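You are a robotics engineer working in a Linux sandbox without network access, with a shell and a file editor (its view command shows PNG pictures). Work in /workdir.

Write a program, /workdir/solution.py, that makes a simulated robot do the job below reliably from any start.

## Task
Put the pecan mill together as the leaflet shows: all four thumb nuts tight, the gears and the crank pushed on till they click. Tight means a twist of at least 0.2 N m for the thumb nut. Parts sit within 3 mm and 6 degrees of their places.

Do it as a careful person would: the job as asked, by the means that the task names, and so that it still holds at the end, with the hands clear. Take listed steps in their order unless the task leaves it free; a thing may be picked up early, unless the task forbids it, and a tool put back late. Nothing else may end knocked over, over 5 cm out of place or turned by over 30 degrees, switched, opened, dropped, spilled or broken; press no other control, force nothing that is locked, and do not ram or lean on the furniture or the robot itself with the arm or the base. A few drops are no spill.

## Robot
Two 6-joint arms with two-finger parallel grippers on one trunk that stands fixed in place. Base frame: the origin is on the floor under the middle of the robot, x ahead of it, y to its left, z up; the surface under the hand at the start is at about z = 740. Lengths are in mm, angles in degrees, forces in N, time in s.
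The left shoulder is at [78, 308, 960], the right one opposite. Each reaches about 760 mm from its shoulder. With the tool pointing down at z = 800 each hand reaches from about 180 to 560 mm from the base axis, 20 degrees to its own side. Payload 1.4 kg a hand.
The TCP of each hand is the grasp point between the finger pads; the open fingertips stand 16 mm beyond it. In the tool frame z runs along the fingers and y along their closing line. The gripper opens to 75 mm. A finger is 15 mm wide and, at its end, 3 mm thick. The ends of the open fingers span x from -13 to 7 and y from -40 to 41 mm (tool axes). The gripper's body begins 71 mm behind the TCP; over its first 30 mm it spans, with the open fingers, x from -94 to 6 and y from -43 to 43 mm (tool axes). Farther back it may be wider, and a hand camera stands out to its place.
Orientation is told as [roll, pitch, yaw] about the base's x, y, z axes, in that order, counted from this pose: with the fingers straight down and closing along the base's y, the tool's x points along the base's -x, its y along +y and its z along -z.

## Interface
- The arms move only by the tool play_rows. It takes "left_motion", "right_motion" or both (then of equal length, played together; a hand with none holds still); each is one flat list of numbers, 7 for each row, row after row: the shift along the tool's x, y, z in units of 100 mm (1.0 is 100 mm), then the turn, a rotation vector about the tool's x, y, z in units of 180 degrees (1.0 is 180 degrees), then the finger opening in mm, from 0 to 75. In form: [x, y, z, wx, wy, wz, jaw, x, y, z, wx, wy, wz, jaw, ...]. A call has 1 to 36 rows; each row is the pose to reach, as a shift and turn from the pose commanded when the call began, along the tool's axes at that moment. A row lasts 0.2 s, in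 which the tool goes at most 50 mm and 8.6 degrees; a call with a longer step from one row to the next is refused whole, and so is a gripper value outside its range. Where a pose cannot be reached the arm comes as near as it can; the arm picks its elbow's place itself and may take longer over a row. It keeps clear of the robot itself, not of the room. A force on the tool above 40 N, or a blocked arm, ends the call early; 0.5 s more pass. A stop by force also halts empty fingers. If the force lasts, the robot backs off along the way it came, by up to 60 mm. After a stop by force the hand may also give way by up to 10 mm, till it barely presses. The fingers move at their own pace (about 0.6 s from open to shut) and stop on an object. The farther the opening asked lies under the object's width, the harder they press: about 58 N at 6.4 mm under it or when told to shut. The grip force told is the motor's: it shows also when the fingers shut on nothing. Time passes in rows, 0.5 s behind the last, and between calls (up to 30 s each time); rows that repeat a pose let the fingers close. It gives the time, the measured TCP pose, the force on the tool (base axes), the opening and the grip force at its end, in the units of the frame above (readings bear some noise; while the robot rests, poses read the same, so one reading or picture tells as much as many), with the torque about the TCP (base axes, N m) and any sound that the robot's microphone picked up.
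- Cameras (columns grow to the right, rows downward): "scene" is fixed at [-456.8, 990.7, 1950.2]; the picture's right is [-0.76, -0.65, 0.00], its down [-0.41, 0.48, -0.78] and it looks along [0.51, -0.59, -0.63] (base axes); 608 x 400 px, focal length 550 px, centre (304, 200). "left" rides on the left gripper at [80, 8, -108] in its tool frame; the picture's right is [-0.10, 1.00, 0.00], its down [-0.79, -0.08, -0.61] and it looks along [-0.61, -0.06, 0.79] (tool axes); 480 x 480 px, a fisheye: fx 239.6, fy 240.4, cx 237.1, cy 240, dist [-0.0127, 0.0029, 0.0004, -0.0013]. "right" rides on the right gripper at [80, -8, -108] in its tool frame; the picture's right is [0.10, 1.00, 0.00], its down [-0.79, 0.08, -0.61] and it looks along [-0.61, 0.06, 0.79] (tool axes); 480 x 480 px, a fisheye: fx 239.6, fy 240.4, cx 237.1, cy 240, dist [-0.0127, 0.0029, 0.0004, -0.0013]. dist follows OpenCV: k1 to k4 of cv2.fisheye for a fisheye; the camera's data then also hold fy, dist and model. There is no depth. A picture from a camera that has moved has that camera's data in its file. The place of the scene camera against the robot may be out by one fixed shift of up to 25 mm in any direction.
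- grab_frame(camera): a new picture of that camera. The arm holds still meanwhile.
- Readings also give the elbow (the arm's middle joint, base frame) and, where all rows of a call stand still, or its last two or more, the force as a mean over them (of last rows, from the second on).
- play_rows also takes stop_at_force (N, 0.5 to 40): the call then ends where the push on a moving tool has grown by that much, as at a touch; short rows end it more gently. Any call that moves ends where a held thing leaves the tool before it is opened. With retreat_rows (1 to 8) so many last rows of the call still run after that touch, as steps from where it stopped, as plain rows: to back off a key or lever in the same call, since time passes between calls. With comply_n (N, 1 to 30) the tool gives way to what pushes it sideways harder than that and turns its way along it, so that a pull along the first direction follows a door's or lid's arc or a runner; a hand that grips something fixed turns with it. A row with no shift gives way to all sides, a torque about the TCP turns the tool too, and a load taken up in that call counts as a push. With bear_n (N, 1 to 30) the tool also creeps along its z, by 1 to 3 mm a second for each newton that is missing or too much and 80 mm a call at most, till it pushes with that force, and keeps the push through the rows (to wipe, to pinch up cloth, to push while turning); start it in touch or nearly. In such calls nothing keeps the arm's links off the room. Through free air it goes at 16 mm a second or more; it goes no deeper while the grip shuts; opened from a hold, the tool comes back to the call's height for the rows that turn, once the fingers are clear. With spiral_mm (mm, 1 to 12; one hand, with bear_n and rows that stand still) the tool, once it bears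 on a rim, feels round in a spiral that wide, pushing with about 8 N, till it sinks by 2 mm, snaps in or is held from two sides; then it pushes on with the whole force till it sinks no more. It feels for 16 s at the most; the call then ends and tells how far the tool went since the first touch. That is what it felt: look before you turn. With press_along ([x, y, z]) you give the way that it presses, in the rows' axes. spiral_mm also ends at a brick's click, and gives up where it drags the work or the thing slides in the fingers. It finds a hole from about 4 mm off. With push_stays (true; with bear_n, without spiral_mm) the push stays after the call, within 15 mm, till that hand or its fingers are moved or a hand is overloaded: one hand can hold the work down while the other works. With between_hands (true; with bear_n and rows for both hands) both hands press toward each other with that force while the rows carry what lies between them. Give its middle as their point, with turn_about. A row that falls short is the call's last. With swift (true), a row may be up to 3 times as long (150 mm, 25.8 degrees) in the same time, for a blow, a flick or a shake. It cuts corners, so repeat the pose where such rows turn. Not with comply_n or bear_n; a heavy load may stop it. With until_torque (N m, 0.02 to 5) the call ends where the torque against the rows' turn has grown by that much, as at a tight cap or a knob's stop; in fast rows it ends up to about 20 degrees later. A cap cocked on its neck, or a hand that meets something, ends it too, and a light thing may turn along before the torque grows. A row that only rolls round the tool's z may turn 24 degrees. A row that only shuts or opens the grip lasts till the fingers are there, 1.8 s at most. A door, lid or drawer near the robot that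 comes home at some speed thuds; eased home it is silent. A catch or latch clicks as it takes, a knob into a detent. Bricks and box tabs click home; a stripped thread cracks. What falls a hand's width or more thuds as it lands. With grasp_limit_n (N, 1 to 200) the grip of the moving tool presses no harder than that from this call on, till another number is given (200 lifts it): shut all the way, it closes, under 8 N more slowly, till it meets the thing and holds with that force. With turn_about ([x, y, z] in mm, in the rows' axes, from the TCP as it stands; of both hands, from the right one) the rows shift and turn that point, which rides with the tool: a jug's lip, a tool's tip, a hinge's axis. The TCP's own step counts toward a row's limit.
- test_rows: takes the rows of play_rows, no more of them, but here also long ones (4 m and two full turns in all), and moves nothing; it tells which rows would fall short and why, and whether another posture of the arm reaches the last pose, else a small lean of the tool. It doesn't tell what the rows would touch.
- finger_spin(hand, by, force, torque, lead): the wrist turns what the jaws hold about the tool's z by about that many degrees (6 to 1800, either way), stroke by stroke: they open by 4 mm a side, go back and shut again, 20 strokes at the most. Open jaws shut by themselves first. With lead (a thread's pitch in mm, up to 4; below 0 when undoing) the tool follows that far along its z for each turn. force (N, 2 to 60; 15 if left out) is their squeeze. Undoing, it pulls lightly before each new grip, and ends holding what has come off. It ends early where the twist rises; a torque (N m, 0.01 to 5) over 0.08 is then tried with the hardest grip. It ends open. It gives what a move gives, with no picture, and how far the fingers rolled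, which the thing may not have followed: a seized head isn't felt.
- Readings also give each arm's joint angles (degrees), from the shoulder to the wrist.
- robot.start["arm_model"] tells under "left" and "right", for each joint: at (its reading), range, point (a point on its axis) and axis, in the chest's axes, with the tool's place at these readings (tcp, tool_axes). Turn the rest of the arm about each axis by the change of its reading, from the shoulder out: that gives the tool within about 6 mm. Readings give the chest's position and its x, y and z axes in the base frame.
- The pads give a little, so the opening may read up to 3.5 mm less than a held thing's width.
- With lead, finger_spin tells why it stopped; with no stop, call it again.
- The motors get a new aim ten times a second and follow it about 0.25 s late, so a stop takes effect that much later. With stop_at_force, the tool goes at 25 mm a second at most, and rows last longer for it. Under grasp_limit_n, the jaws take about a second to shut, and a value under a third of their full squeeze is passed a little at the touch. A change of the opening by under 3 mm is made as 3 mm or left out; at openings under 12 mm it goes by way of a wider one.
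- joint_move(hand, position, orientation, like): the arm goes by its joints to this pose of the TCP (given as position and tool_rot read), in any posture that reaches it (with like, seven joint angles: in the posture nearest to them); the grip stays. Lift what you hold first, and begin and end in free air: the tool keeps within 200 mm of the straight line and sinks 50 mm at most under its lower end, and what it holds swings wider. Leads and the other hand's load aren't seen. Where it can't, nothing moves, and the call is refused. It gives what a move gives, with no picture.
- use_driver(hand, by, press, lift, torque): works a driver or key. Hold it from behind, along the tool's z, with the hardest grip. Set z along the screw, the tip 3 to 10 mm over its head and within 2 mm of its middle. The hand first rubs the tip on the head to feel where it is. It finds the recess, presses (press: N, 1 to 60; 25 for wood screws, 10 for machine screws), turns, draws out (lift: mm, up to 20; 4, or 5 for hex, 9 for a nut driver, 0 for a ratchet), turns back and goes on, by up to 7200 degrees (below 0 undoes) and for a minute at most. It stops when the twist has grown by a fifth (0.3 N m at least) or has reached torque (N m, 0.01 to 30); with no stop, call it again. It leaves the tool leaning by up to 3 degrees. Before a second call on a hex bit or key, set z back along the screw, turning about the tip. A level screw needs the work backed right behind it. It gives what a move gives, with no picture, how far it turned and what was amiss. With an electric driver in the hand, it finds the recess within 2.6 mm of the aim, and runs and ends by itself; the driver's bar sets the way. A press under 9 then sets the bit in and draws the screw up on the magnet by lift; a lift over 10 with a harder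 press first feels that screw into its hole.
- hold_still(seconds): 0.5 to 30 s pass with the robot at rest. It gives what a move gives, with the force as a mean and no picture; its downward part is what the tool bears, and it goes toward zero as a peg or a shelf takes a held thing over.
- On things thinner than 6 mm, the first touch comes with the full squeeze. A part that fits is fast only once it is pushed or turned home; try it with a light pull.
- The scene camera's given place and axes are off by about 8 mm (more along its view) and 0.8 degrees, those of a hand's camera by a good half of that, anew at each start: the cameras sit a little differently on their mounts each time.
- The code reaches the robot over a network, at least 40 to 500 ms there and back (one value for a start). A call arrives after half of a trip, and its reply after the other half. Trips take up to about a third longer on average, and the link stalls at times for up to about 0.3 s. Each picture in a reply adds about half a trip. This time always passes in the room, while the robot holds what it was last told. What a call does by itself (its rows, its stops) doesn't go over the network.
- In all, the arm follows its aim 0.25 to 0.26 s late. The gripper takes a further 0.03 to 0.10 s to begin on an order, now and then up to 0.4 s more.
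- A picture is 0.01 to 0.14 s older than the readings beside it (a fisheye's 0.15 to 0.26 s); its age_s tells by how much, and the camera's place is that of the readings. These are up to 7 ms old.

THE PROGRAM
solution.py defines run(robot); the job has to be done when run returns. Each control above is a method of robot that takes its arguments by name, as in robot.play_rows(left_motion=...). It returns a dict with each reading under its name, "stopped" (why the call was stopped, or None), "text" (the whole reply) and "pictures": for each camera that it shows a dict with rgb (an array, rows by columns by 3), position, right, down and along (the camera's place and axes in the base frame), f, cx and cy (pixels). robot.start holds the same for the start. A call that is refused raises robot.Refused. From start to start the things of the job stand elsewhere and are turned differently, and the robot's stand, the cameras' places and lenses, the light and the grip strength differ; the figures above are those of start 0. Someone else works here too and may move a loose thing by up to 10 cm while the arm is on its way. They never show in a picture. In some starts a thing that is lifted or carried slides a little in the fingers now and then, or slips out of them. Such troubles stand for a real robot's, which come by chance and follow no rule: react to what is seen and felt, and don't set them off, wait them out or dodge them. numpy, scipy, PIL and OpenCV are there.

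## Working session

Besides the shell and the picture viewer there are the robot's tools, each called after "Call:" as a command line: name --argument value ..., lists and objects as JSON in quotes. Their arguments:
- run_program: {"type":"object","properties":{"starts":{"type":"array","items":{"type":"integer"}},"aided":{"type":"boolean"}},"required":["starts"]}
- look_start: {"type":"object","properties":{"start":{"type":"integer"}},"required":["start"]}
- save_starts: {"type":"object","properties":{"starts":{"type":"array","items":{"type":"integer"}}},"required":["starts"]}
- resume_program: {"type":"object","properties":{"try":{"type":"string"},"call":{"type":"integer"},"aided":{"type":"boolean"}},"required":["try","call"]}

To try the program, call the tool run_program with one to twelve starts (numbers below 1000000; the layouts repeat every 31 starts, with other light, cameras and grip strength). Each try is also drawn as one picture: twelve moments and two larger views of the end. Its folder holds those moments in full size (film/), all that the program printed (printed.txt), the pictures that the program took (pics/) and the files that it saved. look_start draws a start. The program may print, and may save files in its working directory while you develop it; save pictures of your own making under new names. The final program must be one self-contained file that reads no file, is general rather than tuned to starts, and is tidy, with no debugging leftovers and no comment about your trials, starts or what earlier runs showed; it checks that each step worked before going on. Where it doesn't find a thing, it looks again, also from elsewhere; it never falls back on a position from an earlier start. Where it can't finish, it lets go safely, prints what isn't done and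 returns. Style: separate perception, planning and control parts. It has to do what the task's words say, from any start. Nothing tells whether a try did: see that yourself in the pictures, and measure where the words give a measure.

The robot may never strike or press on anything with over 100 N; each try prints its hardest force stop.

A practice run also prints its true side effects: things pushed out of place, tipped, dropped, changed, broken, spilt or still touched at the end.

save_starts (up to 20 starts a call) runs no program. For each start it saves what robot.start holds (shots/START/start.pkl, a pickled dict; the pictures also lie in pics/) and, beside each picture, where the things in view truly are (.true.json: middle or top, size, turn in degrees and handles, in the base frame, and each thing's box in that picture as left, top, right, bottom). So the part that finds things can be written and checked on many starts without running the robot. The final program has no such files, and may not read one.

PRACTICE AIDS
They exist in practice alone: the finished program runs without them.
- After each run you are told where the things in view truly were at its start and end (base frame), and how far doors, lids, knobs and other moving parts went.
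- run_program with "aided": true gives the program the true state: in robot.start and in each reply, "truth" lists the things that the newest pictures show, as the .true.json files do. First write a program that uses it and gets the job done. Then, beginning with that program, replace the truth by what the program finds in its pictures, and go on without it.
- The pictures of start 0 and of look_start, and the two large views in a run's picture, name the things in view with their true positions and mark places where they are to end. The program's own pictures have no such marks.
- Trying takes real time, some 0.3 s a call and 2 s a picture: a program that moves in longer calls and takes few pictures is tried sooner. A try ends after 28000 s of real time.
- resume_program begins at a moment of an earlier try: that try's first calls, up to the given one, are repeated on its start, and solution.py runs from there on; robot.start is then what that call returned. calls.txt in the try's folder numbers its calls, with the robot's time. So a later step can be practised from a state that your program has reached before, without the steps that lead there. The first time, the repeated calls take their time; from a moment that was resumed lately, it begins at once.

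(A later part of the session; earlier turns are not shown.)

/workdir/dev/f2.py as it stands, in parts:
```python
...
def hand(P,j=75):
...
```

Call:
run_program --starts '[76,77,78,79,80,81,82,83,84,85,86,87]' --aided true

```text
start 76: the program ran to its end; ended at 121 s after 46 calls; force stops 0; side effects: none; picture: runs/028_start76/film.png
truly, at the start (base frame, mm): mill frame middle [389.0, -102.0, 824.0], turned 0.0 degrees; catch box middle [314.0, 87.0, 762.0], turned 137.0 degrees; white bearing middle [275.0, 386.0, 752.0], turned 41.0 degrees; blue bearing middle [543.0, 308.0, 757.0], turned -108.0 degrees; white bearing middle [571.0, -7.0, 752.0], turned -96.0 degrees; blue bearing middle [450.0, 133.0, 757.0], turned -105.0 degrees; black roller middle [575.0, 202.0, 769.0], turned -85.0 degrees; silver roller middle [572.0, 134.0, 769.0], turned -85.0 degrees; hopper middle [523.0, -287.0, 770.0], turned -80.0 degrees; finger guard middle [395.0, -318.0, 762.0], turned 74.0 degrees; hopper lid middle [454.0, -546.0, 758.0], turned 24.0 degrees; black gear middle [251.0, -162.0, 750.0], turned 6.0 degrees; brass gear middle [261.0, -291.0, 750.0], turned 62.0 degrees; crank middle [386.0, -412.0, 751.0], turned -19.0 degrees; thumb nut middle [545.0, -101.0, 748.0], turned 103.0 degrees; thumb nut middle [331.0, -264.0, 748.0], turned -176.0 degrees
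truly, at the end (base frame, mm): mill frame middle [389.0, -102.0, 824.0], turned 0.0 degrees; catch box middle [314.0, 87.0, 762.0], turned 137.0 degrees; white bearing middle [275.0, 386.0, 752.0], turned 41.0 degrees; blue bearing middle [543.0, 308.0, 757.0], turned -108.0 degrees; white bearing middle [571.0, -7.0, 752.0], turned -96.0 degrees; blue bearing middle [450.0, 133.0, 757.0], turned -105.0 degrees; black roller middle [575.0, 202.0, 769.0], turned -85.0 degrees; silver roller middle [572.0, 134.0, 769.0], turned -85.0 degrees; hopper middle [523.0, -287.0, 770.0], turned -80.0 degrees; finger guard middle [395.0, -318.0, 762.0], turned 74.0 degrees; hopper lid middle [454.0, -546.0, 758.0], turned 24.0 degrees; black gear middle [251.0, -162.0, 750.0], turned 6.0 degrees; brass gear middle [261.0, -291.0, 750.0], turned 62.0 degrees; crank middle [386.0, -412.0, 751.0], turned -19.0 degrees; thumb nut middle [545.0, -101.0, 748.0], turned 103.0 degrees; thumb nut middle [331.0, -264.0, 748.0], turned -176.0 degrees
STOP right 109.5 off [0. 0. 0.] dq [0. 0. 0. 0. 0. 0.] F [-1.1  1.   1.4] [-0.02  0.04 -0.03] w 4.2 0.0 right hand out of reach, approached as far as the arm can: row 23 (row 23: the arm would meet the robot's body; short by 18.0 mm and 2.0 degrees)

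start 77: the program ran to its end; ended at 113 s after 46 calls; force stops 0; side effects: none; picture: runs/028_start77/film.png
truly, at the start (base frame, mm): mill frame middle [571.0, 47.0, 824.0], turned -88.0 degrees; catch box middle [379.0, 138.0, 762.0], turned 150.0 degrees; white bearing middle [661.0, 400.0, 752.0], turned 119.0 degrees; blue bearing middle [349.0, 358.0, 757.0], turned -123.0 degrees; white bearing middle [422.0, 430.0, 752.0], turned 11.0 degrees; blue bearing middle [466.0, 170.0, 757.0], turned -88.0 degrees; black roller middle [639.0, 283.0, 769.0], turned -97.0 degrees; silver roller middle [622.0, 217.0, 769.0], turned -97.0 degrees; hopper middle [567.0, -250.0, 770.0], turned -100.0 degrees; finger guard middle [359.0, -3.0, 762.0], turned 53.0 degrees; hopper lid middle [535.0, -476.0, 758.0], turned 73.0 degrees; black gear middle [446.0, -46.0, 750.0], turned -42.0 degrees; brass gear middle [329.0, -111.0, 750.0], turned 28.0 degrees; crank middle [432.0, -310.0, 751.0], turned -97.0 degrees; thumb nut middle [684.0, 10.0, 748.0], turned 3.0 degrees; thumb nut middle [722.0, -41.0, 748.0], turned 72.0 degrees
truly, at the end (base frame, mm): mill frame middle [571.0, 47.0, 824.0], turned -88.0 degrees; catch box middle [379.0, 138.0, 762.0], turned 150.0 degrees; white bearing middle [661.0, 400.0, 752.0], turned 119.0 degrees; blue bearing middle [349.0, 358.0, 757.0], turned -123.0 degrees; white bearing middle [422.0, 430.0, 752.0], turned 11.0 degrees; blue bearing middle [466.0, 170.0, 757.0], turned -88.0 degrees; black roller middle [639.0, 283.0, 769.0], turned -97.0 degrees; silver roller middle [622.0, 217.0, 769.0], turned -97.0 degrees; hopper middle [567.0, -250.0, 770.0], turned -100.0 degrees; finger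 guard middle [359.0, -3.0, 762.0], turned 53.0 degrees; hopper lid middle [535.0, -476.0, 758.0], turned 73.0 degrees; black gear middle [446.0, -46.0, 750.0], turned -42.0 degrees; brass gear middle [329.0, -111.0, 750.0], turned 28.0 degrees; crank middle [432.0, -310.0, 751.0], turned -97.0 degrees; thumb nut middle [684.0, 10.0, 748.0], turned 3.0 degrees; thumb nut middle [722.0, -41.0, 748.0], turned 72.0 degrees

start 78: the program ran to its end; ended at 107 s after 46 calls; force stops 0; side effects: none; picture: runs/028_start78/film.png
truly, at the start (base frame, mm): mill frame middle [526.0, 61.0, 824.0], turned 100.0 degrees; catch box middle [348.0, 85.0, 762.0], turned 144.0 degrees; white bearing middle [483.0, 258.0, 752.0], turned -107.0 degrees; blue bearing middle [586.0, 445.0, 757.0], turned -5.0 degrees; white bearing middle [377.0, 212.0, 752.0], turned -94.0 degrees; blue bearing middle [589.0, 412.0, 757.0], turned -176.0 degrees; black roller middle [675.0, 311.0, 769.0], turned -69.0 degrees; silver roller middle [691.0, 244.0, 769.0], turned -69.0 degrees; hopper middle [532.0, -191.0, 770.0], turned -100.0 degrees; finger guard middle [423.0, -349.0, 762.0], turned 125.0 degrees; hopper lid middle [544.0, -462.0, 758.0], turned 24.0 degrees; black gear middle [410.0, -117.0, 750.0], turned -175.0 degrees; brass gear middle [336.0, -58.0, 750.0], turned 95.0 degrees; crank middle [310.0, -176.0, 751.0], turned 29.0 degrees; thumb nut middle [406.0, -59.0, 748.0], turned 175.0 degrees; thumb nut middle [540.0, -363.0, 748.0], turned 104.0 degrees
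truly, at the end (base frame, mm): mill frame middle [526.0, 61.0, 824.0], turned 100.0 degrees; catch box middle [348.0, 85.0, 762.0], turned 144.0 degrees; white bearing middle [483.0, 258.0, 752.0], turned -107.0 degrees; blue bearing middle [586.0, 445.0, 757.0], turned -5.0 degrees; white bearing middle [377.0, 212.0, 752.0], turned -94.0 degrees; blue bearing middle [589.0, 412.0, 757.0], turned -176.0 degrees; black roller middle [675.0, 311.0, 769.0], turned -69.0 degrees; silver roller middle [691.0, 244.0, 769.0], turned -69.0 degrees; hopper middle [532.0, -191.0, 770.0], turned -100.0 degrees; finger guard middle [423.0, -349.0, 762.0], turned 125.0 degrees; hopper lid middle [544.0, -462.0, 758.0], turned 24.0 degrees; black gear middle [410.0, -117.0, 750.0], turned -175.0 degrees; brass gear middle [336.0, -58.0, 750.0], turned 95.0 degrees; crank middle [310.0, -176.0, 751.0], turned 29.0 degrees; thumb nut middle [406.0, -59.0, 748.0], turned 175.0 degrees; thumb nut middle [540.0, -363.0, 748.0], turned 104.0 degrees

start 79: the program ran to its end; ended at 108 s after 46 calls; force stops 0; side effects: none; picture: runs/028_start79/film.png
truly, at the start (base frame, mm): mill frame middle [420.0, 161.0, 824.0], turned -93.0 degrees; catch box middle [612.0, 241.0, 762.0], turned 166.0 degrees; white bearing middle [459.0, 569.0, 752.0], turned -4.0 degrees; blue bearing middle [477.0, 291.0, 757.0], turned 3.0 degrees; white bearing middle [597.0, 484.0, 752.0], turned -172.0 degrees; blue bearing middle [273.0, 299.0, 757.0], turned 14.0 degrees; black roller middle [521.0, 415.0, 769.0], turned -90.0 degrees; silver roller middle [512.0, 347.0, 769.0], turned -90.0 degrees; hopper middle [509.0, -72.0, 770.0], turned -91.0 degrees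; finger guard middle [326.0, -14.0, 762.0], turned -72.0 degrees; hopper lid middle [521.0, -356.0, 758.0], turned -61.0 degrees; black gear middle [246.0, 28.0, 750.0], turned 97.0 degrees; brass gear middle [252.0, 225.0, 750.0], turned 127.0 degrees; crank middle [246.0, -238.0, 751.0], turned -29.0 degrees; thumb nut middle [324.0, -177.0, 748.0], turned -180.0 degrees; thumb nut middle [315.0, -309.0, 748.0], turned -87.0 degrees
truly, at the end (base frame, mm): mill frame middle [420.0, 161.0, 824.0], turned -93.0 degrees; catch box middle [612.0, 241.0, 762.0], turned 166.0 degrees; white bearing middle [459.0, 569.0, 752.0], turned -4.0 degrees; blue bearing middle [477.0, 291.0, 757.0], turned 3.0 degrees; white bearing middle [597.0, 484.0, 752.0], turned -172.0 degrees; black roller middle [521.0, 415.0, 769.0], turned -90.0 degrees; silver roller middle [512.0, 347.0, 769.0], turned -90.0 degrees; hopper middle [509.0, -72.0, 770.0], turned -91.0 degrees; finger guard middle [326.0, -14.0, 762.0], turned -72.0 degrees; hopper lid middle [521.0, -356.0, 758.0], turned -61.0 degrees; black gear middle [246.0, 28.0, 750.0], turned 97.0 degrees; brass gear middle [252.0, 225.0, 750.0], turned 127.0 degrees; crank middle [246.0, -238.0, 751.0], turned -29.0 degrees; thumb nut middle [324.0, -177.0, 748.0], turned -180.0 degrees; thumb nut middle [315.0, -309.0, 748.0], turned -87.0 degrees; thumb nut middle [474.0, -227.0, 748.0], turned -33.0 degrees
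STOP left 47.6 off [0. 0. 0.] dq [0. 0. 0. 0. 0. 0.] F [0.  0.4 1.9] [ 0.01 -0.05 -0.02] w 2.9 0.0 left hand out of reach, approached as far as the arm can: row 22 (row 22: the arm would meet the robot's body; short by 26.0 mm and 5.0 degrees)
STOP left 48.6 off [0. 0. 0.] dq [0. 0. 0. 0. 0. 0.] F [0.6 0.4 1.4] [ 0.    0.01 -0.01] w 2.9 0.1 left hand out of reach, approached as far as the arm can: row 1 (row 1: the arm would meet the robot's body; short by 21.0 mm and 7.0 degrees)

start 80: the program ran to its end; ended at 113 s after 46 calls; force stops 0; side effects: none; picture: runs/028_start80/film.png
truly, at the start (base frame, mm): mill frame middle [438.0, 116.0, 824.0], turned -88.0 degrees; catch box middle [331.0, 307.0, 762.0], turned -83.0 degrees; white bearing middle [226.0, 378.0, 752.0], turned 118.0 degrees; blue bearing middle [296.0, 177.0, 757.0], turned -135.0 degrees; white bearing middle [296.0, 530.0, 752.0], turned -22.0 degrees; blue bearing middle [632.0, 212.0, 757.0], turned -54.0 degrees; black roller middle [562.0, 398.0, 769.0], turned -100.0 degrees; silver roller middle [541.0, 332.0, 769.0], turned -100.0 degrees; hopper middle [534.0, -148.0, 770.0], turned -97.0 degrees; finger guard middle [352.0, -166.0, 762.0], turned 104.0 degrees; hopper lid middle [438.0, -335.0, 758.0], turned -3.0 degrees; black gear middle [377.0, -242.0, 750.0], turned -119.0 degrees; brass gear middle [415.0, -74.0, 750.0], turned 34.0 degrees; crank middle [305.0, -340.0, 751.0], turned -68.0 degrees; thumb nut middle [235.0, -9.0, 748.0], turned 24.0 degrees; thumb nut middle [310.0, 105.0, 748.0], turned -70.0 degrees
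truly, at the end (base frame, mm): mill frame middle [438.0, 116.0, 824.0], turned -88.0 degrees; catch box middle [331.0, 307.0, 762.0], turned -83.0 degrees; white bearing middle [226.0, 378.0, 752.0], turned 118.0 degrees; blue bearing middle [296.0, 177.0, 757.0], turned -135.0 degrees; white bearing middle [296.0, 530.0, 752.0], turned -22.0 degrees; blue bearing middle [632.0, 212.0, 757.0], turned -54.0 degrees; black roller middle [562.0, 398.0, 769.0], turned -100.0 degrees; silver roller middle [541.0, 332.0, 769.0], turned -100.0 degrees; hopper middle [534.0, -148.0, 770.0], turned -97.0 degrees; finger guard middle [352.0, -166.0, 762.0], turned 104.0 degrees; hopper lid middle [438.0, -335.0, 758.0], turned -3.0 degrees; black gear middle [377.0, -242.0, 750.0], turned -119.0 degrees; brass gear middle [415.0, -74.0, 750.0], turned 34.0 degrees; crank middle [305.0, -340.0, 751.0], turned -68.0 degrees; thumb nut middle [235.0, -9.0, 748.0], turned 24.0 degrees; thumb nut middle [310.0, 105.0, 748.0], turned -70.0 degrees
STOP left 54.8 off [0. 0. 0.] dq [0. 0. 0. 0. 0. 0.] F [0.3 1.  0.6] [ 0.01  0.02 -0.03] w 4.0 0.1 left hand out of reach, approached as far as the arm can: row 4 (row 4: the arm would meet the robot's body; short by 3.0 mm and 1.0 degrees)

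start 81: the program ran to its end; ended at 100 s after 46 calls; force stops 0; side effects: none; picture: runs/028_start81/film.png
truly, at the start (base frame, mm): mill frame middle [539.0, 117.0, 824.0], turned -92.0 degrees; catch box middle [473.0, 297.0, 762.0], turned 0.0 degrees; white bearing middle [600.0, 489.0, 752.0], turned 115.0 degrees; blue bearing middle [471.0, 581.0, 757.0], turned 137.0 degrees; white bearing middle [347.0, 133.0, 752.0], turned 146.0 degrees; blue bearing middle [725.0, 467.0, 757.0], turned -37.0 degrees; black roller middle [689.0, 339.0, 769.0], turned -85.0 degrees; silver roller middle [687.0, 271.0, 769.0], turned -85.0 degrees; hopper middle [589.0, -111.0, 770.0], turned -97.0 degrees; finger guard middle [498.0, -379.0, 762.0], turned 142.0 degrees; hopper lid middle [638.0, -282.0, 758.0], turned -113.0 degrees; black gear middle [387.0, -376.0, 750.0], turned -106.0 degrees; brass gear middle [412.0, -294.0, 750.0], turned 136.0 degrees; crank middle [385.0, -16.0, 751.0], turned 29.0 degrees; thumb nut middle [405.0, 194.0, 748.0], turned 178.0 degrees; thumb nut middle [378.0, -117.0, 748.0], turned -9.0 degrees
truly, at the end (base frame, mm): mill frame middle [539.0, 117.0, 824.0], turned -92.0 degrees; catch box middle [473.0, 297.0, 762.0], turned 0.0 degrees; white bearing middle [600.0, 489.0, 752.0], turned 115.0 degrees; blue bearing middle [471.0, 581.0, 757.0], turned 137.0 degrees; white bearing middle [347.0, 133.0, 752.0], turned 146.0 degrees; blue bearing middle [725.0, 467.0, 757.0], turned -37.0 degrees; black roller middle [689.0, 339.0, 769.0], turned -85.0 degrees; silver roller middle [687.0, 271.0, 769.0], turned -85.0 degrees; hopper middle [589.0, -111.0, 770.0], turned -97.0 degrees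; finger guard middle [498.0, -379.0, 762.0], turned 142.0 degrees; hopper lid middle [638.0, -282.0, 758.0], turned -113.0 degrees; black gear middle [387.0, -376.0, 750.0], turned -106.0 degrees; brass gear middle [412.0, -294.0, 750.0], turned 136.0 degrees; crank middle [385.0, -16.0, 751.0], turned 29.0 degrees; thumb nut middle [405.0, 194.0, 748.0], turned 178.0 degrees; thumb nut middle [378.0, -117.0, 748.0], turned -9.0 degrees

start 82: the program ran to its end; ended at 112 s after 46 calls; force stops 0; side effects: none; picture: runs/028_start82/film.png
truly, at the start (base frame, mm): mill frame middle [420.0, 42.0, 824.0], turned -83.0 degrees; catch box middle [260.0, 185.0, 762.0], turned 28.0 degrees; white bearing middle [269.0, 34.0, 752.0], turned -130.0 degrees; blue bearing middle [264.0, 399.0, 757.0], turned -31.0 degrees; white bearing middle [349.0, 217.0, 752.0], turned -88.0 degrees; blue bearing middle [371.0, 407.0, 757.0], turned -51.0 degrees; black roller middle [592.0, 256.0, 769.0], turned -81.0 degrees; silver roller middle [594.0, 188.0, 769.0], turned -81.0 degrees; hopper middle [518.0, -221.0, 770.0], turned -100.0 degrees; finger guard middle [262.0, -486.0, 762.0], turned -163.0 degrees; hopper lid middle [462.0, -488.0, 758.0], turned -70.0 degrees; black gear middle [377.0, -173.0, 750.0], turned -148.0 degrees; brass gear middle [251.0, -323.0, 750.0], turned 143.0 degrees; crank middle [269.0, -398.0, 751.0], turned -125.0 degrees; thumb nut middle [582.0, 7.0, 748.0], turned -17.0 degrees; thumb nut middle [313.0, -152.0, 748.0], turned 150.0 degrees
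truly, at the end (base frame, mm): mill frame middle [420.0, 42.0, 824.0], turned -83.0 degrees; catch box middle [260.0, 185.0, 762.0], turned 28.0 degrees; white bearing middle [269.0, 34.0, 752.0], turned -130.0 degrees; blue bearing middle [264.0, 399.0, 757.0], turned -31.0 degrees; white bearing middle [349.0, 217.0, 752.0], turned -88.0 degrees; black roller middle [592.0, 256.0, 769.0], turned -81.0 degrees; silver roller middle [594.0, 188.0, 769.0], turned -81.0 degrees; hopper middle [518.0, -221.0, 770.0], turned -100.0 degrees; finger guard middle [262.0, -486.0, 762.0], turned -163.0 degrees; hopper lid middle [462.0, -488.0, 758.0], turned -70.0 degrees; black gear middle [377.0, -173.0, 750.0], turned -148.0 degrees; brass gear middle [251.0, -323.0, 750.0], turned 143.0 degrees; crank middle [269.0, -398.0, 751.0], turned -125.0 degrees; thumb nut middle [582.0, 7.0, 748.0], turned -17.0 degrees; thumb nut middle [313.0, -152.0, 748.0], turned 150.0 degrees; thumb nut middle [264.0, -221.0, 748.0], turned 72.0 degrees

start 83: the program ran to its end; ended at 117 s after 46 calls; force stops 0; side effects: none; picture: runs/028_start83/film.png
truly, at the start (base frame, mm): mill frame middle [320.0, 100.0, 824.0], turned 2.0 degrees; catch box middle [292.0, 299.0, 762.0], turned 97.0 degrees; white bearing middle [420.0, 275.0, 752.0], turned -107.0 degrees; blue bearing middle [591.0, 150.0, 757.0], turned -24.0 degrees; white bearing middle [443.0, 518.0, 752.0], turned 75.0 degrees; blue bearing middle [573.0, 464.0, 757.0], turned -32.0 degrees; black roller middle [554.0, 365.0, 769.0], turned -88.0 degrees; silver roller middle [548.0, 297.0, 769.0], turned -88.0 degrees; hopper middle [498.0, -100.0, 770.0], turned -74.0 degrees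; finger guard middle [272.0, -324.0, 762.0], turned -147.0 degrees; hopper lid middle [369.0, -361.0, 758.0], turned -176.0 degrees; black gear middle [329.0, -95.0, 750.0], turned 156.0 degrees; brass gear middle [322.0, -188.0, 750.0], turned 37.0 degrees; crank middle [507.0, -359.0, 751.0], turned -23.0 degrees; thumb nut middle [563.0, -262.0, 748.0], turned -52.0 degrees; thumb nut middle [265.0, -23.0, 748.0], turned 36.0 degrees
truly, at the end (base frame, mm): mill frame middle [320.0, 100.0, 824.0], turned 2.0 degrees; catch box middle [292.0, 299.0, 762.0], turned 97.0 degrees; white bearing middle [420.0, 275.0, 752.0], turned -107.0 degrees; blue bearing middle [591.0, 150.0, 757.0], turned -24.0 degrees; white bearing middle [443.0, 518.0, 752.0], turned 75.0 degrees; blue bearing middle [573.0, 464.0, 757.0], turned -32.0 degrees; black roller middle [554.0, 365.0, 769.0], turned -88.0 degrees; silver roller middle [548.0, 297.0, 769.0], turned -88.0 degrees; hopper middle [498.0, -100.0, 770.0], turned -74.0 degrees; finger guard middle [272.0, -324.0, 762.0], turned -147.0 degrees; hopper lid middle [369.0, -361.0, 758.0], turned -176.0 degrees; black gear middle [329.0, -95.0, 750.0], turned 156.0 degrees; brass gear middle [322.0, -188.0, 750.0], turned 37.0 degrees; crank middle [507.0, -359.0, 751.0], turned -23.0 degrees; thumb nut middle [563.0, -262.0, 748.0], turned -52.0 degrees; thumb nut middle [265.0, -23.0, 748.0], turned 36.0 degrees
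STOP left 38.3 off [0. 0. 0.] dq [0. 0. 0. 0. 0. 0.] F [3.4 1.  2.6] [0.05 0.02 0.01] w 4.0 0.2 left hand out of reach, approached as far as the arm can: row 16 (row 16: the arm would meet the robot's body; short by 8.0 mm and 3.0 degrees) the left forearm leant on something, up to 14 N
STOP left 57.2 off [0. 0. 0.] dq [0. 0. 0. 0. 0. 0.] F [ 0.3 -0.2  0.6] [-0.03 -0.03 -0.06] w 4.0 0.0 left hand out of reach, approached as far as the arm can: row 17 (row 17: the arm would meet the robot's body; short by 7.0 mm and 1.0 degrees)

start 84: the program ran to its end; ended at 116 s after 46 calls; force stops 0; side effects: none; picture: runs/028_start84/film.png
truly, at the start (base frame, mm): mill frame middle [481.0, 148.0, 824.0], turned 5.0 degrees; catch box middle [494.0, 323.0, 762.0], turned -110.0 degrees; white bearing middle [511.0, 600.0, 752.0], turned -137.0 degrees; blue bearing middle [759.0, 515.0, 757.0], turned 87.0 degrees; white bearing middle [409.0, 407.0, 752.0], turned -171.0 degrees; blue bearing middle [396.0, 503.0, 757.0], turned -119.0 degrees; black roller middle [718.0, 382.0, 769.0], turned -106.0 degrees; silver roller middle [691.0, 319.0, 769.0], turned -106.0 degrees; hopper middle [688.0, -7.0, 770.0], turned -91.0 degrees; finger guard middle [455.0, -112.0, 762.0], turned -166.0 degrees; hopper lid middle [555.0, -192.0, 758.0], turned -77.0 degrees; black gear middle [445.0, -216.0, 750.0], turned 108.0 degrees; brass gear middle [535.0, -320.0, 750.0], turned -85.0 degrees; crank middle [463.0, -12.0, 751.0], turned 105.0 degrees; thumb nut middle [654.0, -179.0, 748.0], turned -154.0 degrees; thumb nut middle [746.0, -153.0, 748.0], turned 62.0 degrees
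truly, at the end (base frame, mm): mill frame middle [481.0, 148.0, 824.0], turned 5.0 degrees; catch box middle [494.0, 323.0, 762.0], turned -110.0 degrees; white bearing middle [511.0, 600.0, 752.0], turned -137.0 degrees; blue bearing middle [759.0, 515.0, 757.0], turned 87.0 degrees; white bearing middle [409.0, 407.0, 752.0], turned -171.0 degrees; blue bearing middle [396.0, 503.0, 757.0], turned -119.0 degrees; black roller middle [718.0, 382.0, 769.0], turned -106.0 degrees; silver roller middle [691.0, 319.0, 769.0], turned -106.0 degrees; hopper middle [688.0, -7.0, 770.0], turned -91.0 degrees; finger guard middle [455.0, -112.0, 762.0], turned -166.0 degrees; hopper lid middle [555.0, -192.0, 758.0], turned -77.0 degrees; black gear middle [445.0, -216.0, 750.0], turned 108.0 degrees; brass gear middle [535.0, -320.0, 750.0], turned -85.0 degrees; crank middle [463.0, -12.0, 751.0], turned 105.0 degrees; thumb nut middle [654.0, -179.0, 748.0], turned -154.0 degrees; thumb nut middle [746.0, -153.0, 748.0], turned 62.0 degrees

start 85: the program ran to its end; ended at 114 s after 46 calls; force stops 0; side effects: none; picture: runs/028_start85/film.png
truly, at the start (base frame, mm): mill frame middle [447.0, 0.0, 824.0], turned -99.0 degrees; catch box middle [292.0, 204.0, 762.0], turned -96.0 degrees; white bearing middle [314.0, 454.0, 752.0], turned 170.0 degrees; blue bearing middle [249.0, 55.0, 757.0], turned 110.0 degrees; white bearing middle [602.0, 320.0, 752.0], turned 106.0 degrees; blue bearing middle [482.0, 263.0, 757.0], turned -73.0 degrees; black roller middle [671.0, 129.0, 769.0], turned -125.0 degrees; silver roller middle [625.0, 79.0, 769.0], turned -125.0 degrees; hopper middle [476.0, -264.0, 770.0], turned 96.0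 degrees; finger guard middle [289.0, -383.0, 762.0], turned -2.0 degrees; hopper lid middle [554.0, -475.0, 758.0], turned -145.0 degrees; black gear middle [393.0, 187.0, 750.0], turned -14.0 degrees; brass gear middle [355.0, -255.0, 750.0], turned 65.0 degrees; crank middle [277.0, -86.0, 751.0], turned 54.0 degrees; thumb nut middle [593.0, -96.0, 748.0], turned -47.0 degrees; thumb nut middle [333.0, -194.0, 748.0], turned 74.0 degrees
truly, at the end (base frame, mm): mill frame middle [447.0, 0.0, 824.0], turned -99.0 degrees; catch box middle [292.0, 204.0, 762.0], turned -96.0 degrees; blue bearing middle [249.0, 55.0, 757.0], turned 110.0 degrees; white bearing middle [602.0, 320.0, 752.0], turned 106.0 degrees; blue bearing middle [482.0, 263.0, 757.0], turned -73.0 degrees; black roller middle [671.0, 129.0, 769.0], turned -125.0 degrees; silver roller middle [625.0, 79.0, 769.0], turned -125.0 degrees; hopper middle [476.0, -264.0, 770.0], turned 96.0 degrees; finger guard middle [289.0, -383.0, 762.0], turned -2.0 degrees; hopper lid middle [554.0, -475.0, 758.0], turned -145.0 degrees; black gear middle [393.0, 187.0, 750.0], turned -14.0 degrees; brass gear middle [355.0, -255.0, 750.0], turned 65.0 degrees; crank middle [277.0, -86.0, 751.0], turned 54.0 degrees; thumb nut middle [593.0, -96.0, 748.0], turned -47.0 degrees; thumb nut middle [333.0, -194.0, 748.0], turned 74.0 degrees; thumb nut middle [232.0, -282.0, 748.0], turned 111.0 degrees

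start 86: the program ran to its end; ended at 114 s after 46 calls; force stops 0; side effects: none; picture: runs/028_start86/film.png
truly, at the start (base frame, mm): mill frame middle [572.0, 85.0, 824.0], turned -7.0 degrees; catch box middle [366.0, 182.0, 762.0], turned 134.0 degrees; white bearing middle [527.0, 256.0, 752.0], turned 162.0 degrees; blue bearing middle [544.0, 326.0, 757.0], turned -6.0 degrees; white bearing middle [390.0, 305.0, 752.0], turned 72.0 degrees; black roller middle [700.0, 360.0, 769.0], turned -95.0 degrees; silver roller middle [686.0, 293.0, 769.0], turned -95.0 degrees; hopper middle [600.0, -105.0, 770.0], turned -90.0 degrees; finger guard middle [483.0, -161.0, 762.0], turned -157.0 degrees; hopper lid middle [611.0, -310.0, 758.0], turned 166.0 degrees; black gear middle [381.0, -171.0, 750.0], turned 133.0 degrees; brass gear middle [429.0, -319.0, 750.0], turned -10.0 degrees; crank middle [466.0, -88.0, 751.0], turned 56.0 degrees; thumb nut middle [428.0, 63.0, 748.0], turned 101.0 degrees; thumb nut middle [470.0, -248.0, 748.0], turned -32.0 degrees; thumb nut middle [318.0, -65.0, 748.0], turned 161.0 degrees
truly, at the end (base frame, mm): mill frame middle [572.0, 85.0, 824.0], turned -7.0 degrees; catch box middle [366.0, 182.0, 762.0], turned 134.0 degrees; white bearing middle [527.0, 256.0, 752.0], turned 162.0 degrees; blue bearing middle [544.0, 326.0, 757.0], turned -6.0 degrees; white bearing middle [390.0, 305.0, 752.0], turned 72.0 degrees; blue bearing middle [620.0, 210.0, 757.0], turned -155.0 degrees; black roller middle [700.0, 360.0, 769.0], turned -95.0 degrees; silver roller middle [686.0, 293.0, 769.0], turned -95.0 degrees; hopper middle [600.0, -105.0, 770.0], turned -90.0 degrees; finger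 guard middle [483.0, -161.0, 762.0], turned -157.0 degrees; hopper lid middle [611.0, -310.0, 758.0], turned 166.0 degrees; black gear middle [381.0, -171.0, 750.0], turned 133.0 degrees; brass gear middle [429.0, -319.0, 750.0], turned -10.0 degrees; crank middle [466.0, -88.0, 751.0], turned 56.0 degrees; thumb nut middle [428.0, 63.0, 748.0], turned 101.0 degrees; thumb nut middle [470.0, -248.0, 748.0], turned -32.0 degrees

start 87: the program ran to its end; ended at 109 s after 46 calls; force stops 0; side effects: none; picture: runs/028_start87/film.png
truly, at the start (base frame, mm): mill frame middle [433.0, 32.0, 824.0], turned -75.0 degrees; catch box middle [409.0, 216.0, 762.0], turned -101.0 degrees; white bearing middle [276.0, 40.0, 752.0], turned 97.0 degrees; blue bearing middle [369.0, 494.0, 757.0], turned -87.0 degrees; white bearing middle [432.0, 453.0, 752.0], turned -161.0 degrees; blue bearing middle [281.0, 307.0, 757.0], turned 82.0 degrees; black roller middle [571.0, 315.0, 769.0], turned -90.0 degrees; silver roller middle [562.0, 247.0, 769.0], turned -90.0 degrees; hopper middle [636.0, 102.0, 770.0], turned 115.0 degrees; finger guard middle [299.0, -330.0, 762.0], turned -14.0 degrees; hopper lid middle [488.0, -309.0, 758.0], turned 150.0 degrees; black gear middle [645.0, -90.0, 750.0], turned 133.0 degrees; brass gear middle [501.0, -130.0, 750.0], turned -145.0 degrees; crank middle [364.0, -213.0, 751.0], turned -8.0 degrees; thumb nut middle [435.0, -159.0, 748.0], turned -109.0 degrees; thumb nut middle [468.0, -465.0, 748.0], turned -109.0 degrees
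truly, at the end (base frame, mm): mill frame middle [433.0, 32.0, 824.0], turned -75.0 degrees; catch box middle [409.0, 216.0, 762.0], turned -101.0 degrees; white bearing middle [276.0, 40.0, 752.0], turned 97.0 degrees; blue bearing middle [369.0, 494.0, 757.0], turned -87.0 degrees; white bearing middle [432.0, 453.0, 752.0], turned -161.0 degrees; blue bearing middle [281.0, 307.0, 757.0], turned 82.0 degrees; black roller middle [571.0, 315.0, 769.0], turned -90.0 degrees; silver roller middle [562.0, 247.0, 769.0], turned -90.0 degrees; hopper middle [636.0, 102.0, 770.0], turned 115.0 degrees; finger guard middle [299.0, -330.0, 762.0], turned -14.0 degrees; hopper lid middle [488.0, -309.0, 758.0], turned 150.0 degrees; black gear middle [645.0, -90.0, 750.0], turned 133.0 degrees; brass gear middle [501.0, -130.0, 750.0], turned -145.0 degrees; crank middle [364.0, -213.0, 751.0], turned -8.0 degrees; thumb nut middle [435.0, -159.0, 748.0], turned -109.0 degrees; thumb nut middle [468.0, -465.0, 748.0], turned -109.0 degrees
```

Call:
run_program --starts '[88,89,90,91,92,93,94]' --aided true

```text
start 88: the program ran to its end; ended at 106 s after 46 calls; force stops 0; side effects: none; picture: runs/029_start88/film.png
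truly, at the start (base frame, mm): mill frame middle [655.0, 102.0, 824.0], turned 177.0 degrees; catch box middle [379.0, 236.0, 762.0], turned 146.0 degrees; white bearing middle [512.0, 252.0, 752.0], turned 97.0 degrees; blue bearing middle [705.0, 442.0, 757.0], turned -164.0 degrees; white bearing middle [341.0, 385.0, 752.0], turned 104.0 degrees; blue bearing middle [791.0, 319.0, 757.0], turned 12.0 degrees; black roller middle [627.0, 297.0, 769.0], turned -85.0 degrees; silver roller middle [625.0, 229.0, 769.0], turned -85.0 degrees; hopper middle [544.0, -207.0, 770.0], turned -97.0 degrees; finger guard middle [370.0, -96.0, 762.0], turned 16.0 degrees; hopper lid middle [601.0, -415.0, 758.0], turned -168.0 degrees; black gear middle [360.0, -204.0, 750.0], turned 33.0 degrees; brass gear middle [453.0, 126.0, 750.0], turned 8.0 degrees; crank middle [352.0, 53.0, 751.0], turned -65.0 degrees; thumb nut middle [462.0, -378.0, 748.0], turned 63.0 degrees; thumb nut middle [660.0, -269.0, 748.0], turned 76.0 degrees
truly, at the end (base frame, mm): mill frame middle [655.0, 102.0, 824.0], turned 177.0 degrees; catch box middle [379.0, 236.0, 762.0], turned 146.0 degrees; white bearing middle [512.0, 252.0, 752.0], turned 97.0 degrees; blue bearing middle [705.0, 442.0, 757.0], turned -164.0 degrees; white bearing middle [341.0, 385.0, 752.0], turned 104.0 degrees; blue bearing middle [791.0, 319.0, 757.0], turned 12.0 degrees; black roller middle [627.0, 297.0, 769.0], turned -85.0 degrees; silver roller middle [625.0, 229.0, 769.0], turned -85.0 degrees; hopper middle [544.0, -207.0, 770.0], turned -97.0 degrees; finger guard middle [370.0, -96.0, 762.0], turned 16.0 degrees; hopper lid middle [601.0, -415.0, 758.0], turned -168.0 degrees; black gear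 middle [360.0, -204.0, 750.0], turned 33.0 degrees; brass gear middle [453.0, 126.0, 750.0], turned 8.0 degrees; crank middle [352.0, 53.0, 751.0], turned -65.0 degrees; thumb nut middle [462.0, -378.0, 748.0], turned 63.0 degrees; thumb nut middle [660.0, -269.0, 748.0], turned 76.0 degrees

start 89: the program ran to its end; ended at 118 s after 47 calls; force stops 0; side effects: none; picture: runs/029_start89/film.png
truly, at the start (base frame, mm): mill frame middle [448.0, 64.0, 824.0], turned -91.0 degrees; catch box middle [290.0, 226.0, 762.0], turned -45.0 degrees; white bearing middle [220.0, 57.0, 752.0], turned -72.0 degrees; blue bearing middle [657.0, 382.0, 757.0], turned -77.0 degrees; white bearing middle [248.0, 434.0, 752.0], turned -90.0 degrees; blue bearing middle [604.0, 41.0, 757.0], turned -164.0 degrees; black roller middle [535.0, 305.0, 769.0], turned -87.0 degrees; silver roller middle [529.0, 236.0, 769.0], turned -87.0 degrees; hopper middle [460.0, -146.0, 770.0], turned -93.0 degrees; finger guard middle [305.0, -279.0, 762.0], turned 152.0 degrees; hopper lid middle [568.0, -315.0, 758.0], turned -49.0 degrees; black gear middle [275.0, 47.0, 750.0], turned 90.0 degrees; brass gear middle [297.0, 117.0, 750.0], turned -76.0 degrees; crank middle [294.0, -187.0, 751.0], turned -91.0 degrees; thumb nut middle [339.0, -103.0, 748.0], turned -96.0 degrees; thumb nut middle [266.0, -91.0, 748.0], turned 136.0 degrees
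truly, at the end (base frame, mm): mill frame middle [448.0, 64.0, 824.0], turned -91.0 degrees; catch box middle [290.0, 226.0, 762.0], turned -45.0 degrees; white bearing middle [220.0, 57.0, 752.0], turned -72.0 degrees; blue bearing middle [657.0, 382.0, 757.0], turned -77.0 degrees; white bearing middle [248.0, 434.0, 752.0], turned -90.0 degrees; blue bearing middle [604.0, 41.0, 757.0], turned -164.0 degrees; black roller middle [535.0, 305.0, 769.0], turned -87.0 degrees; silver roller middle [529.0, 236.0, 769.0], turned -87.0 degrees; hopper middle [460.0, -146.0, 770.0], turned -93.0 degrees; finger guard middle [305.0, -279.0, 762.0], turned 152.0 degrees; hopper lid middle [568.0, -315.0, 758.0], turned -49.0 degrees; black gear middle [275.0, 47.0, 750.0], turned 90.0 degrees; brass gear middle [297.0, 117.0, 750.0], turned -76.0 degrees; crank middle [294.0, -187.0, 751.0], turned -91.0 degrees; thumb nut middle [339.0, -103.0, 748.0], turned -96.0 degrees; thumb nut middle [266.0, -91.0, 748.0], turned 136.0 degrees

start 90: the program ran to its end; ended at 110 s after 46 calls; force stops 0; side effects: none; picture: runs/029_start90/film.png
truly, at the start (base frame, mm): mill frame middle [454.0, 3.0, 824.0], turned -91.0 degrees; catch box middle [273.0, 127.0, 762.0], turned 6.0 degrees; white bearing middle [465.0, 313.0, 752.0], turned -129.0 degrees; blue bearing middle [269.0, 410.0, 757.0], turned 76.0 degrees; white bearing middle [280.0, 265.0, 758.0], turned -90.0 degrees; blue bearing middle [607.0, -29.0, 757.0], turned 135.0 degrees; black roller middle [471.0, 215.0, 769.0], turned -90.0 degrees; silver roller middle [463.0, 147.0, 769.0], turned -90.0 degrees; hopper middle [455.0, -232.0, 770.0], turned -91.0 degrees;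 finger guard middle [237.0, -489.0, 762.0], turned 124.0 degrees; hopper lid middle [390.0, -427.0, 758.0], turned 43.0 degrees; black gear middle [254.0, -117.0, 750.0], turned 52.0 degrees; brass gear middle [236.0, -236.0, 750.0], turned 139.0 degrees; crank middle [263.0, -364.0, 751.0], turned 158.0 degrees; thumb nut middle [352.0, 1.0, 748.0], turned 179.0 degrees; thumb nut middle [271.0, -6.0, 748.0], turned -37.0 degrees
truly, at the end (base frame, mm): mill frame middle [454.0, 3.0, 824.0], turned -91.0 degrees; catch box middle [273.0, 127.0, 762.0], turned 6.0 degrees; white bearing middle [465.0, 313.0, 752.0], turned -129.0 degrees; blue bearing middle [269.0, 410.0, 757.0], turned 76.0 degrees; white bearing middle [280.0, 265.0, 758.0], turned -90.0 degrees; blue bearing middle [607.0, -29.0, 757.0], turned 135.0 degrees; black roller middle [471.0, 215.0, 769.0], turned -90.0 degrees; silver roller middle [463.0, 147.0, 769.0], turned -90.0 degrees; hopper middle [455.0, -232.0, 770.0], turned -91.0 degrees; finger guard middle [237.0, -489.0, 762.0], turned 124.0 degrees; hopper lid middle [390.0, -427.0, 758.0], turned 43.0 degrees; black gear middle [254.0, -117.0, 750.0], turned 52.0 degrees; brass gear middle [236.0, -236.0, 750.0], turned 139.0 degrees; crank middle [263.0, -364.0, 751.0], turned 158.0 degrees; thumb nut middle [352.0, 1.0, 748.0], turned 179.0 degrees; thumb nut middle [271.0, -6.0, 748.0], turned -37.0 degrees

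start 91: the program ran to its end; ended at 106 s after 46 calls; force stops 0; side effects: none; picture: runs/029_start91/film.png
truly, at the start (base frame, mm): mill frame middle [465.0, 106.0, 824.0], turned -93.0 degrees; catch box middle [353.0, 274.0, 762.0], turned 80.0 degrees; white bearing middle [274.0, 510.0, 752.0], turned 170.0 degrees; blue bearing middle [314.0, 171.0, 757.0], turned 15.0 degrees; white bearing middle [347.0, 393.0, 758.0], turned -92.0 degrees; blue bearing middle [526.0, 496.0, 757.0], turned 88.0 degrees; black roller middle [621.0, 359.0, 769.0], turned -95.0 degrees; silver roller middle [607.0, 292.0, 769.0], turned -95.0 degrees; hopper middle [432.0, -145.0, 770.0], turned -92.0 degrees; finger guard middle [266.0, -314.0, 762.0], turned -161.0 degrees; hopper lid middle [412.0, -410.0, 758.0], turned 4.0 degrees; black gear middle [251.0, 45.0, 750.0], turned -77.0 degrees; brass gear middle [289.0, -128.0, 750.0], turned 42.0 degrees; crank middle [410.0, -297.0, 751.0], turned 145.0 degrees; thumb nut middle [603.0, 10.0, 748.0], turned -167.0 degrees; thumb nut middle [342.0, -298.0, 748.0], turned -38.0 degrees
truly, at the end (base frame, mm): mill frame middle [465.0, 106.0, 824.0], turned -93.0 degrees; catch box middle [353.0, 274.0, 762.0], turned 80.0 degrees; white bearing middle [274.0, 510.0, 752.0], turned 170.0 degrees; blue bearing middle [314.0, 171.0, 757.0], turned 15.0 degrees; white bearing middle [347.0, 393.0, 758.0], turned -92.0 degrees; blue bearing middle [526.0, 496.0, 757.0], turned 88.0 degrees; black roller middle [621.0, 359.0, 769.0], turned -95.0 degrees; silver roller middle [607.0, 292.0, 769.0], turned -95.0 degrees; hopper middle [432.0, -145.0, 770.0], turned -92.0 degrees; finger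 guard middle [266.0, -314.0, 762.0], turned -161.0 degrees; hopper lid middle [412.0, -410.0, 758.0], turned 4.0 degrees; black gear middle [251.0, 45.0, 750.0], turned -77.0 degrees; brass gear middle [289.0, -128.0, 750.0], turned 42.0 degrees; crank middle [410.0, -297.0, 751.0], turned 145.0 degrees; thumb nut middle [603.0, 10.0, 748.0], turned -167.0 degrees; thumb nut middle [342.0, -298.0, 748.0], turned -38.0 degrees

start 92: the program ran to its end; ended at 112 s after 46 calls; force stops 0; side effects: none; picture: runs/029_start92/film.png
truly, at the start (base frame, mm): mill frame middle [539.0, 85.0, 824.0], turned -76.0 degrees; catch box middle [331.0, 224.0, 762.0], turned -50.0 degrees; white bearing middle [309.0, 100.0, 752.0], turned -75.0 degrees; blue bearing middle [437.0, 364.0, 763.0], turned -90.0 degrees; white bearing middle [372.0, 514.0, 752.0], turned -48.0 degrees; blue bearing middle [472.0, 257.0, 757.0], turned 117.0 degrees; black roller middle [587.0, 337.0, 769.0], turned -86.0 degrees; silver roller middle [583.0, 269.0, 769.0], turned -86.0 degrees; hopper middle [505.0, -104.0, 770.0], turned 175.0 degrees; finger guard middle [355.0, -370.0, 762.0], turned -51.0 degrees; hopper lid middle [420.0, -234.0, 758.0], turned 80.0 degrees; black gear middle [353.0, -91.0, 750.0], turned -48.0 degrees; brass gear middle [367.0, -6.0, 750.0], turned -179.0 degrees; crank middle [536.0, -226.0, 751.0], turned -149.0 degrees; thumb nut middle [282.0, -110.0, 748.0], turned -40.0 degrees; thumb nut middle [526.0, -305.0, 748.0], turned 80.0 degrees
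truly, at the end (base frame, mm): mill frame middle [539.0, 85.0, 824.0], turned -76.0 degrees; catch box middle [331.0, 224.0, 762.0], turned -50.0 degrees; white bearing middle [309.0, 100.0, 752.0], turned -75.0 degrees; blue bearing middle [437.0, 364.0, 763.0], turned -90.0 degrees; white bearing middle [372.0, 514.0, 752.0], turned -48.0 degrees; blue bearing middle [472.0, 257.0, 757.0], turned 117.0 degrees; black roller middle [587.0, 337.0, 769.0], turned -86.0 degrees; silver roller middle [583.0, 269.0, 769.0], turned -86.0 degrees; hopper middle [505.0, -104.0, 770.0], turned 175.0 degrees; finger guard middle [355.0, -370.0, 762.0], turned -51.0 degrees; hopper lid middle [420.0, -234.0, 758.0], turned 80.0 degrees; black gear middle [353.0, -91.0, 750.0], turned -48.0 degrees; brass gear middle [367.0, -6.0, 750.0], turned -179.0 degrees; crank middle [536.0, -226.0, 751.0], turned -149.0 degrees; thumb nut middle [282.0, -110.0, 748.0], turned -40.0 degrees; thumb nut middle [526.0, -305.0, 748.0], turned 80.0 degrees

start 93: the program ran to its end; ended at 124 s after 46 calls; force stops 0; side effects: none; picture: runs/029_start93/film.png
truly, at the start (base frame, mm): mill frame middle [518.0, -6.0, 824.0], turned -93.0 degrees; catch box middle [355.0, 104.0, 762.0], turned 64.0 degrees; white bearing middle [284.0, 263.0, 752.0], turned -79.0 degrees; blue bearing middle [719.0, 88.0, 757.0], turned 103.0 degrees; white bearing middle [464.0, 430.0, 752.0], turned -142.0 degrees; blue bearing middle [670.0, 309.0, 757.0], turned -163.0 degrees; black roller middle [571.0, 215.0, 769.0], turned -90.0 degrees; silver roller middle [563.0, 147.0, 769.0], turned -90.0 degrees; hopper middle [577.0, -276.0, 770.0], turned -83.0 degrees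; finger guard middle [300.0, -464.0, 762.0], turned -144.0 degrees; hopper lid middle [534.0, -494.0, 758.0], turned -57.0 degrees; black gear middle [316.0, -135.0, 750.0], turned -157.0 degrees; brass gear middle [457.0, -384.0, 750.0], turned 122.0 degrees; crank middle [349.0, -328.0, 751.0], turned 116.0 degrees; thumb nut middle [674.0, 11.0, 748.0], turned 155.0 degrees; thumb nut middle [356.0, -35.0, 748.0], turned 56.0 degrees
truly, at the end (base frame, mm): mill frame middle [518.0, -6.0, 824.0], turned -93.0 degrees; catch box middle [355.0, 104.0, 762.0], turned 64.0 degrees; white bearing middle [284.0, 263.0, 752.0], turned -79.0 degrees; white bearing middle [464.0, 430.0, 752.0], turned -142.0 degrees; blue bearing middle [670.0, 309.0, 757.0], turned -163.0 degrees; black roller middle [571.0, 215.0, 769.0], turned -90.0 degrees; silver roller middle [563.0, 147.0, 769.0], turned -90.0 degrees; hopper middle [577.0, -276.0, 770.0], turned -83.0 degrees; finger guard middle [300.0, -464.0, 762.0], turned -144.0 degrees; hopper lid middle [534.0, -494.0, 758.0], turned -57.0 degrees; black gear middle [316.0, -135.0, 750.0], turned -157.0 degrees; brass gear middle [457.0, -384.0, 750.0], turned 122.0 degrees; crank middle [349.0, -328.0, 751.0], turned 116.0 degrees; thumb nut middle [356.0, -35.0, 748.0], turned 56.0 degrees; thumb nut middle [461.0, -262.0, 748.0], turned -84.0 degrees; thumb nut middle [386.0, -496.0, 748.0], turned 12.0 degrees

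start 94: the program ran to its end; ended at 117 s after 46 calls; force stops 0; side effects: none; picture: runs/029_start94/film.png
truly, at the start (base frame, mm): mill frame middle [615.0, 24.0, 824.0], turned 90.0 degrees; catch box middle [407.0, 173.0, 762.0], turned -96.0 degrees; white bearing middle [390.0, 409.0, 752.0], turned -157.0 degrees; blue bearing middle [476.0, 387.0, 745.0], turned 2.0 degrees; white bearing middle [450.0, 1.0, 752.0], turned 158.0 degrees; blue bearing middle [593.0, 372.0, 757.0], turned -1.0 degrees; black roller middle [700.0, 284.0, 769.0], turned -85.0 degrees; silver roller middle [698.0, 216.0, 769.0], turned -85.0 degrees; hopper middle [632.0, -216.0, 770.0], turned -79.0 degrees; finger guard middle [511.0, -141.0, 762.0], turned 101.0 degrees; hopper lid middle [501.0, -409.0, 758.0], turned -67.0 degrees; black gear middle [443.0, -65.0, 750.0], turned 130.0 degrees; brass gear middle [398.0, -383.0, 750.0], turned 125.0 degrees; crank middle [419.0, -153.0, 751.0], turned 150.0 degrees; thumb nut middle [387.0, 89.0, 748.0], turned 4.0 degrees; thumb nut middle [349.0, -170.0, 748.0], turned 114.0 degrees
truly, at the end (base frame, mm): mill frame middle [615.0, 24.0, 824.0], turned 90.0 degrees; catch box middle [407.0, 173.0, 762.0], turned -96.0 degrees; white bearing middle [390.0, 409.0, 752.0], turned -157.0 degrees; blue bearing middle [476.0, 387.0, 745.0], turned 2.0 degrees; white bearing middle [450.0, 1.0, 752.0], turned 158.0 degrees; blue bearing middle [593.0, 372.0, 757.0], turned -1.0 degrees; black roller middle [700.0, 284.0, 769.0], turned -85.0 degrees; silver roller middle [698.0, 216.0, 769.0], turned -85.0 degrees; hopper middle [632.0, -216.0, 770.0], turned -79.0 degrees; finger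 guard middle [511.0, -141.0, 762.0], turned 101.0 degrees; hopper lid middle [501.0, -409.0, 758.0], turned -67.0 degrees; black gear middle [443.0, -65.0, 750.0], turned 130.0 degrees; brass gear middle [398.0, -383.0, 750.0], turned 125.0 degrees; crank middle [419.0, -153.0, 751.0], turned 150.0 degrees; thumb nut middle [387.0, 89.0, 748.0], turned 4.0 degrees; thumb nut middle [349.0, -170.0, 748.0], turned 114.0 degrees
```

```bash
cd /workdir; for d in runs/02[89]_*; do cp $d/survey.pkl data/${d##*start}.pkl; done
cat runs/02[89]*/printed.txt | cut -c1-250
```

```text
STOP right 109.5 off [0. 0. 0.] dq [0. 0. 0. 0. 0. 0.] F [-1.1  1.   1.4] [-0.02  0.04 -0.03] w 4.2 0.0 right hand out of reach, approached as far as the arm can: row 23 (row 23: the arm would meet the robot's body; short by 18.0 mm and 2.0 degrees)
STOP left 47.6 off [0. 0. 0.] dq [0. 0. 0. 0. 0. 0.] F [0.  0.4 1.9] [ 0.01 -0.05 -0.02] w 2.9 0.0 left hand out of reach, approached as far as the arm can: row 22 (row 22: the arm would meet the robot's body; short by 26.0 mm and 5.0 degrees)
STOP left 48.6 off [0. 0. 0.] dq [0. 0. 0. 0. 0. 0.] F [0.6 0.4 1.4] [ 0.    0.01 -0.01] w 2.9 0.1 left hand out of reach, approached as far as the arm can: row 1 (row 1: the arm would meet the robot's body; short by 21.0 mm and 7.0 degrees)
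STOP left 54.8 off [0. 0. 0.] dq [0. 0. 0. 0. 0. 0.] F [0.3 1.  0.6] [ 0.01  0.02 -0.03] w 4.0 0.1 left hand out of reach, approached as far as the arm can: row 4 (row 4: the arm would meet the robot's body; short by 3.0 mm and 1.0 degrees)
STOP left 38.3 off [0. 0. 0.] dq [0. 0. 0. 0. 0. 0.] F [3.4 1.  2.6] [0.05 0.02 0.01] w 4.0 0.2 left hand out of reach, approached as far as the arm can: row 16 (row 16: the arm would meet the robot's body; short by 8.0 mm and 3.0 degrees) the left f
STOP left 57.2 off [0. 0. 0.] dq [0. 0. 0. 0. 0. 0.] F [ 0.3 -0.2  0.6] [-0.03 -0.03 -0.06] w 4.0 0.0 left hand out of reach, approached as far as the arm can: row 17 (row 17: the arm would meet the robot's body; short by 7.0 mm and 1.0 degrees)
```

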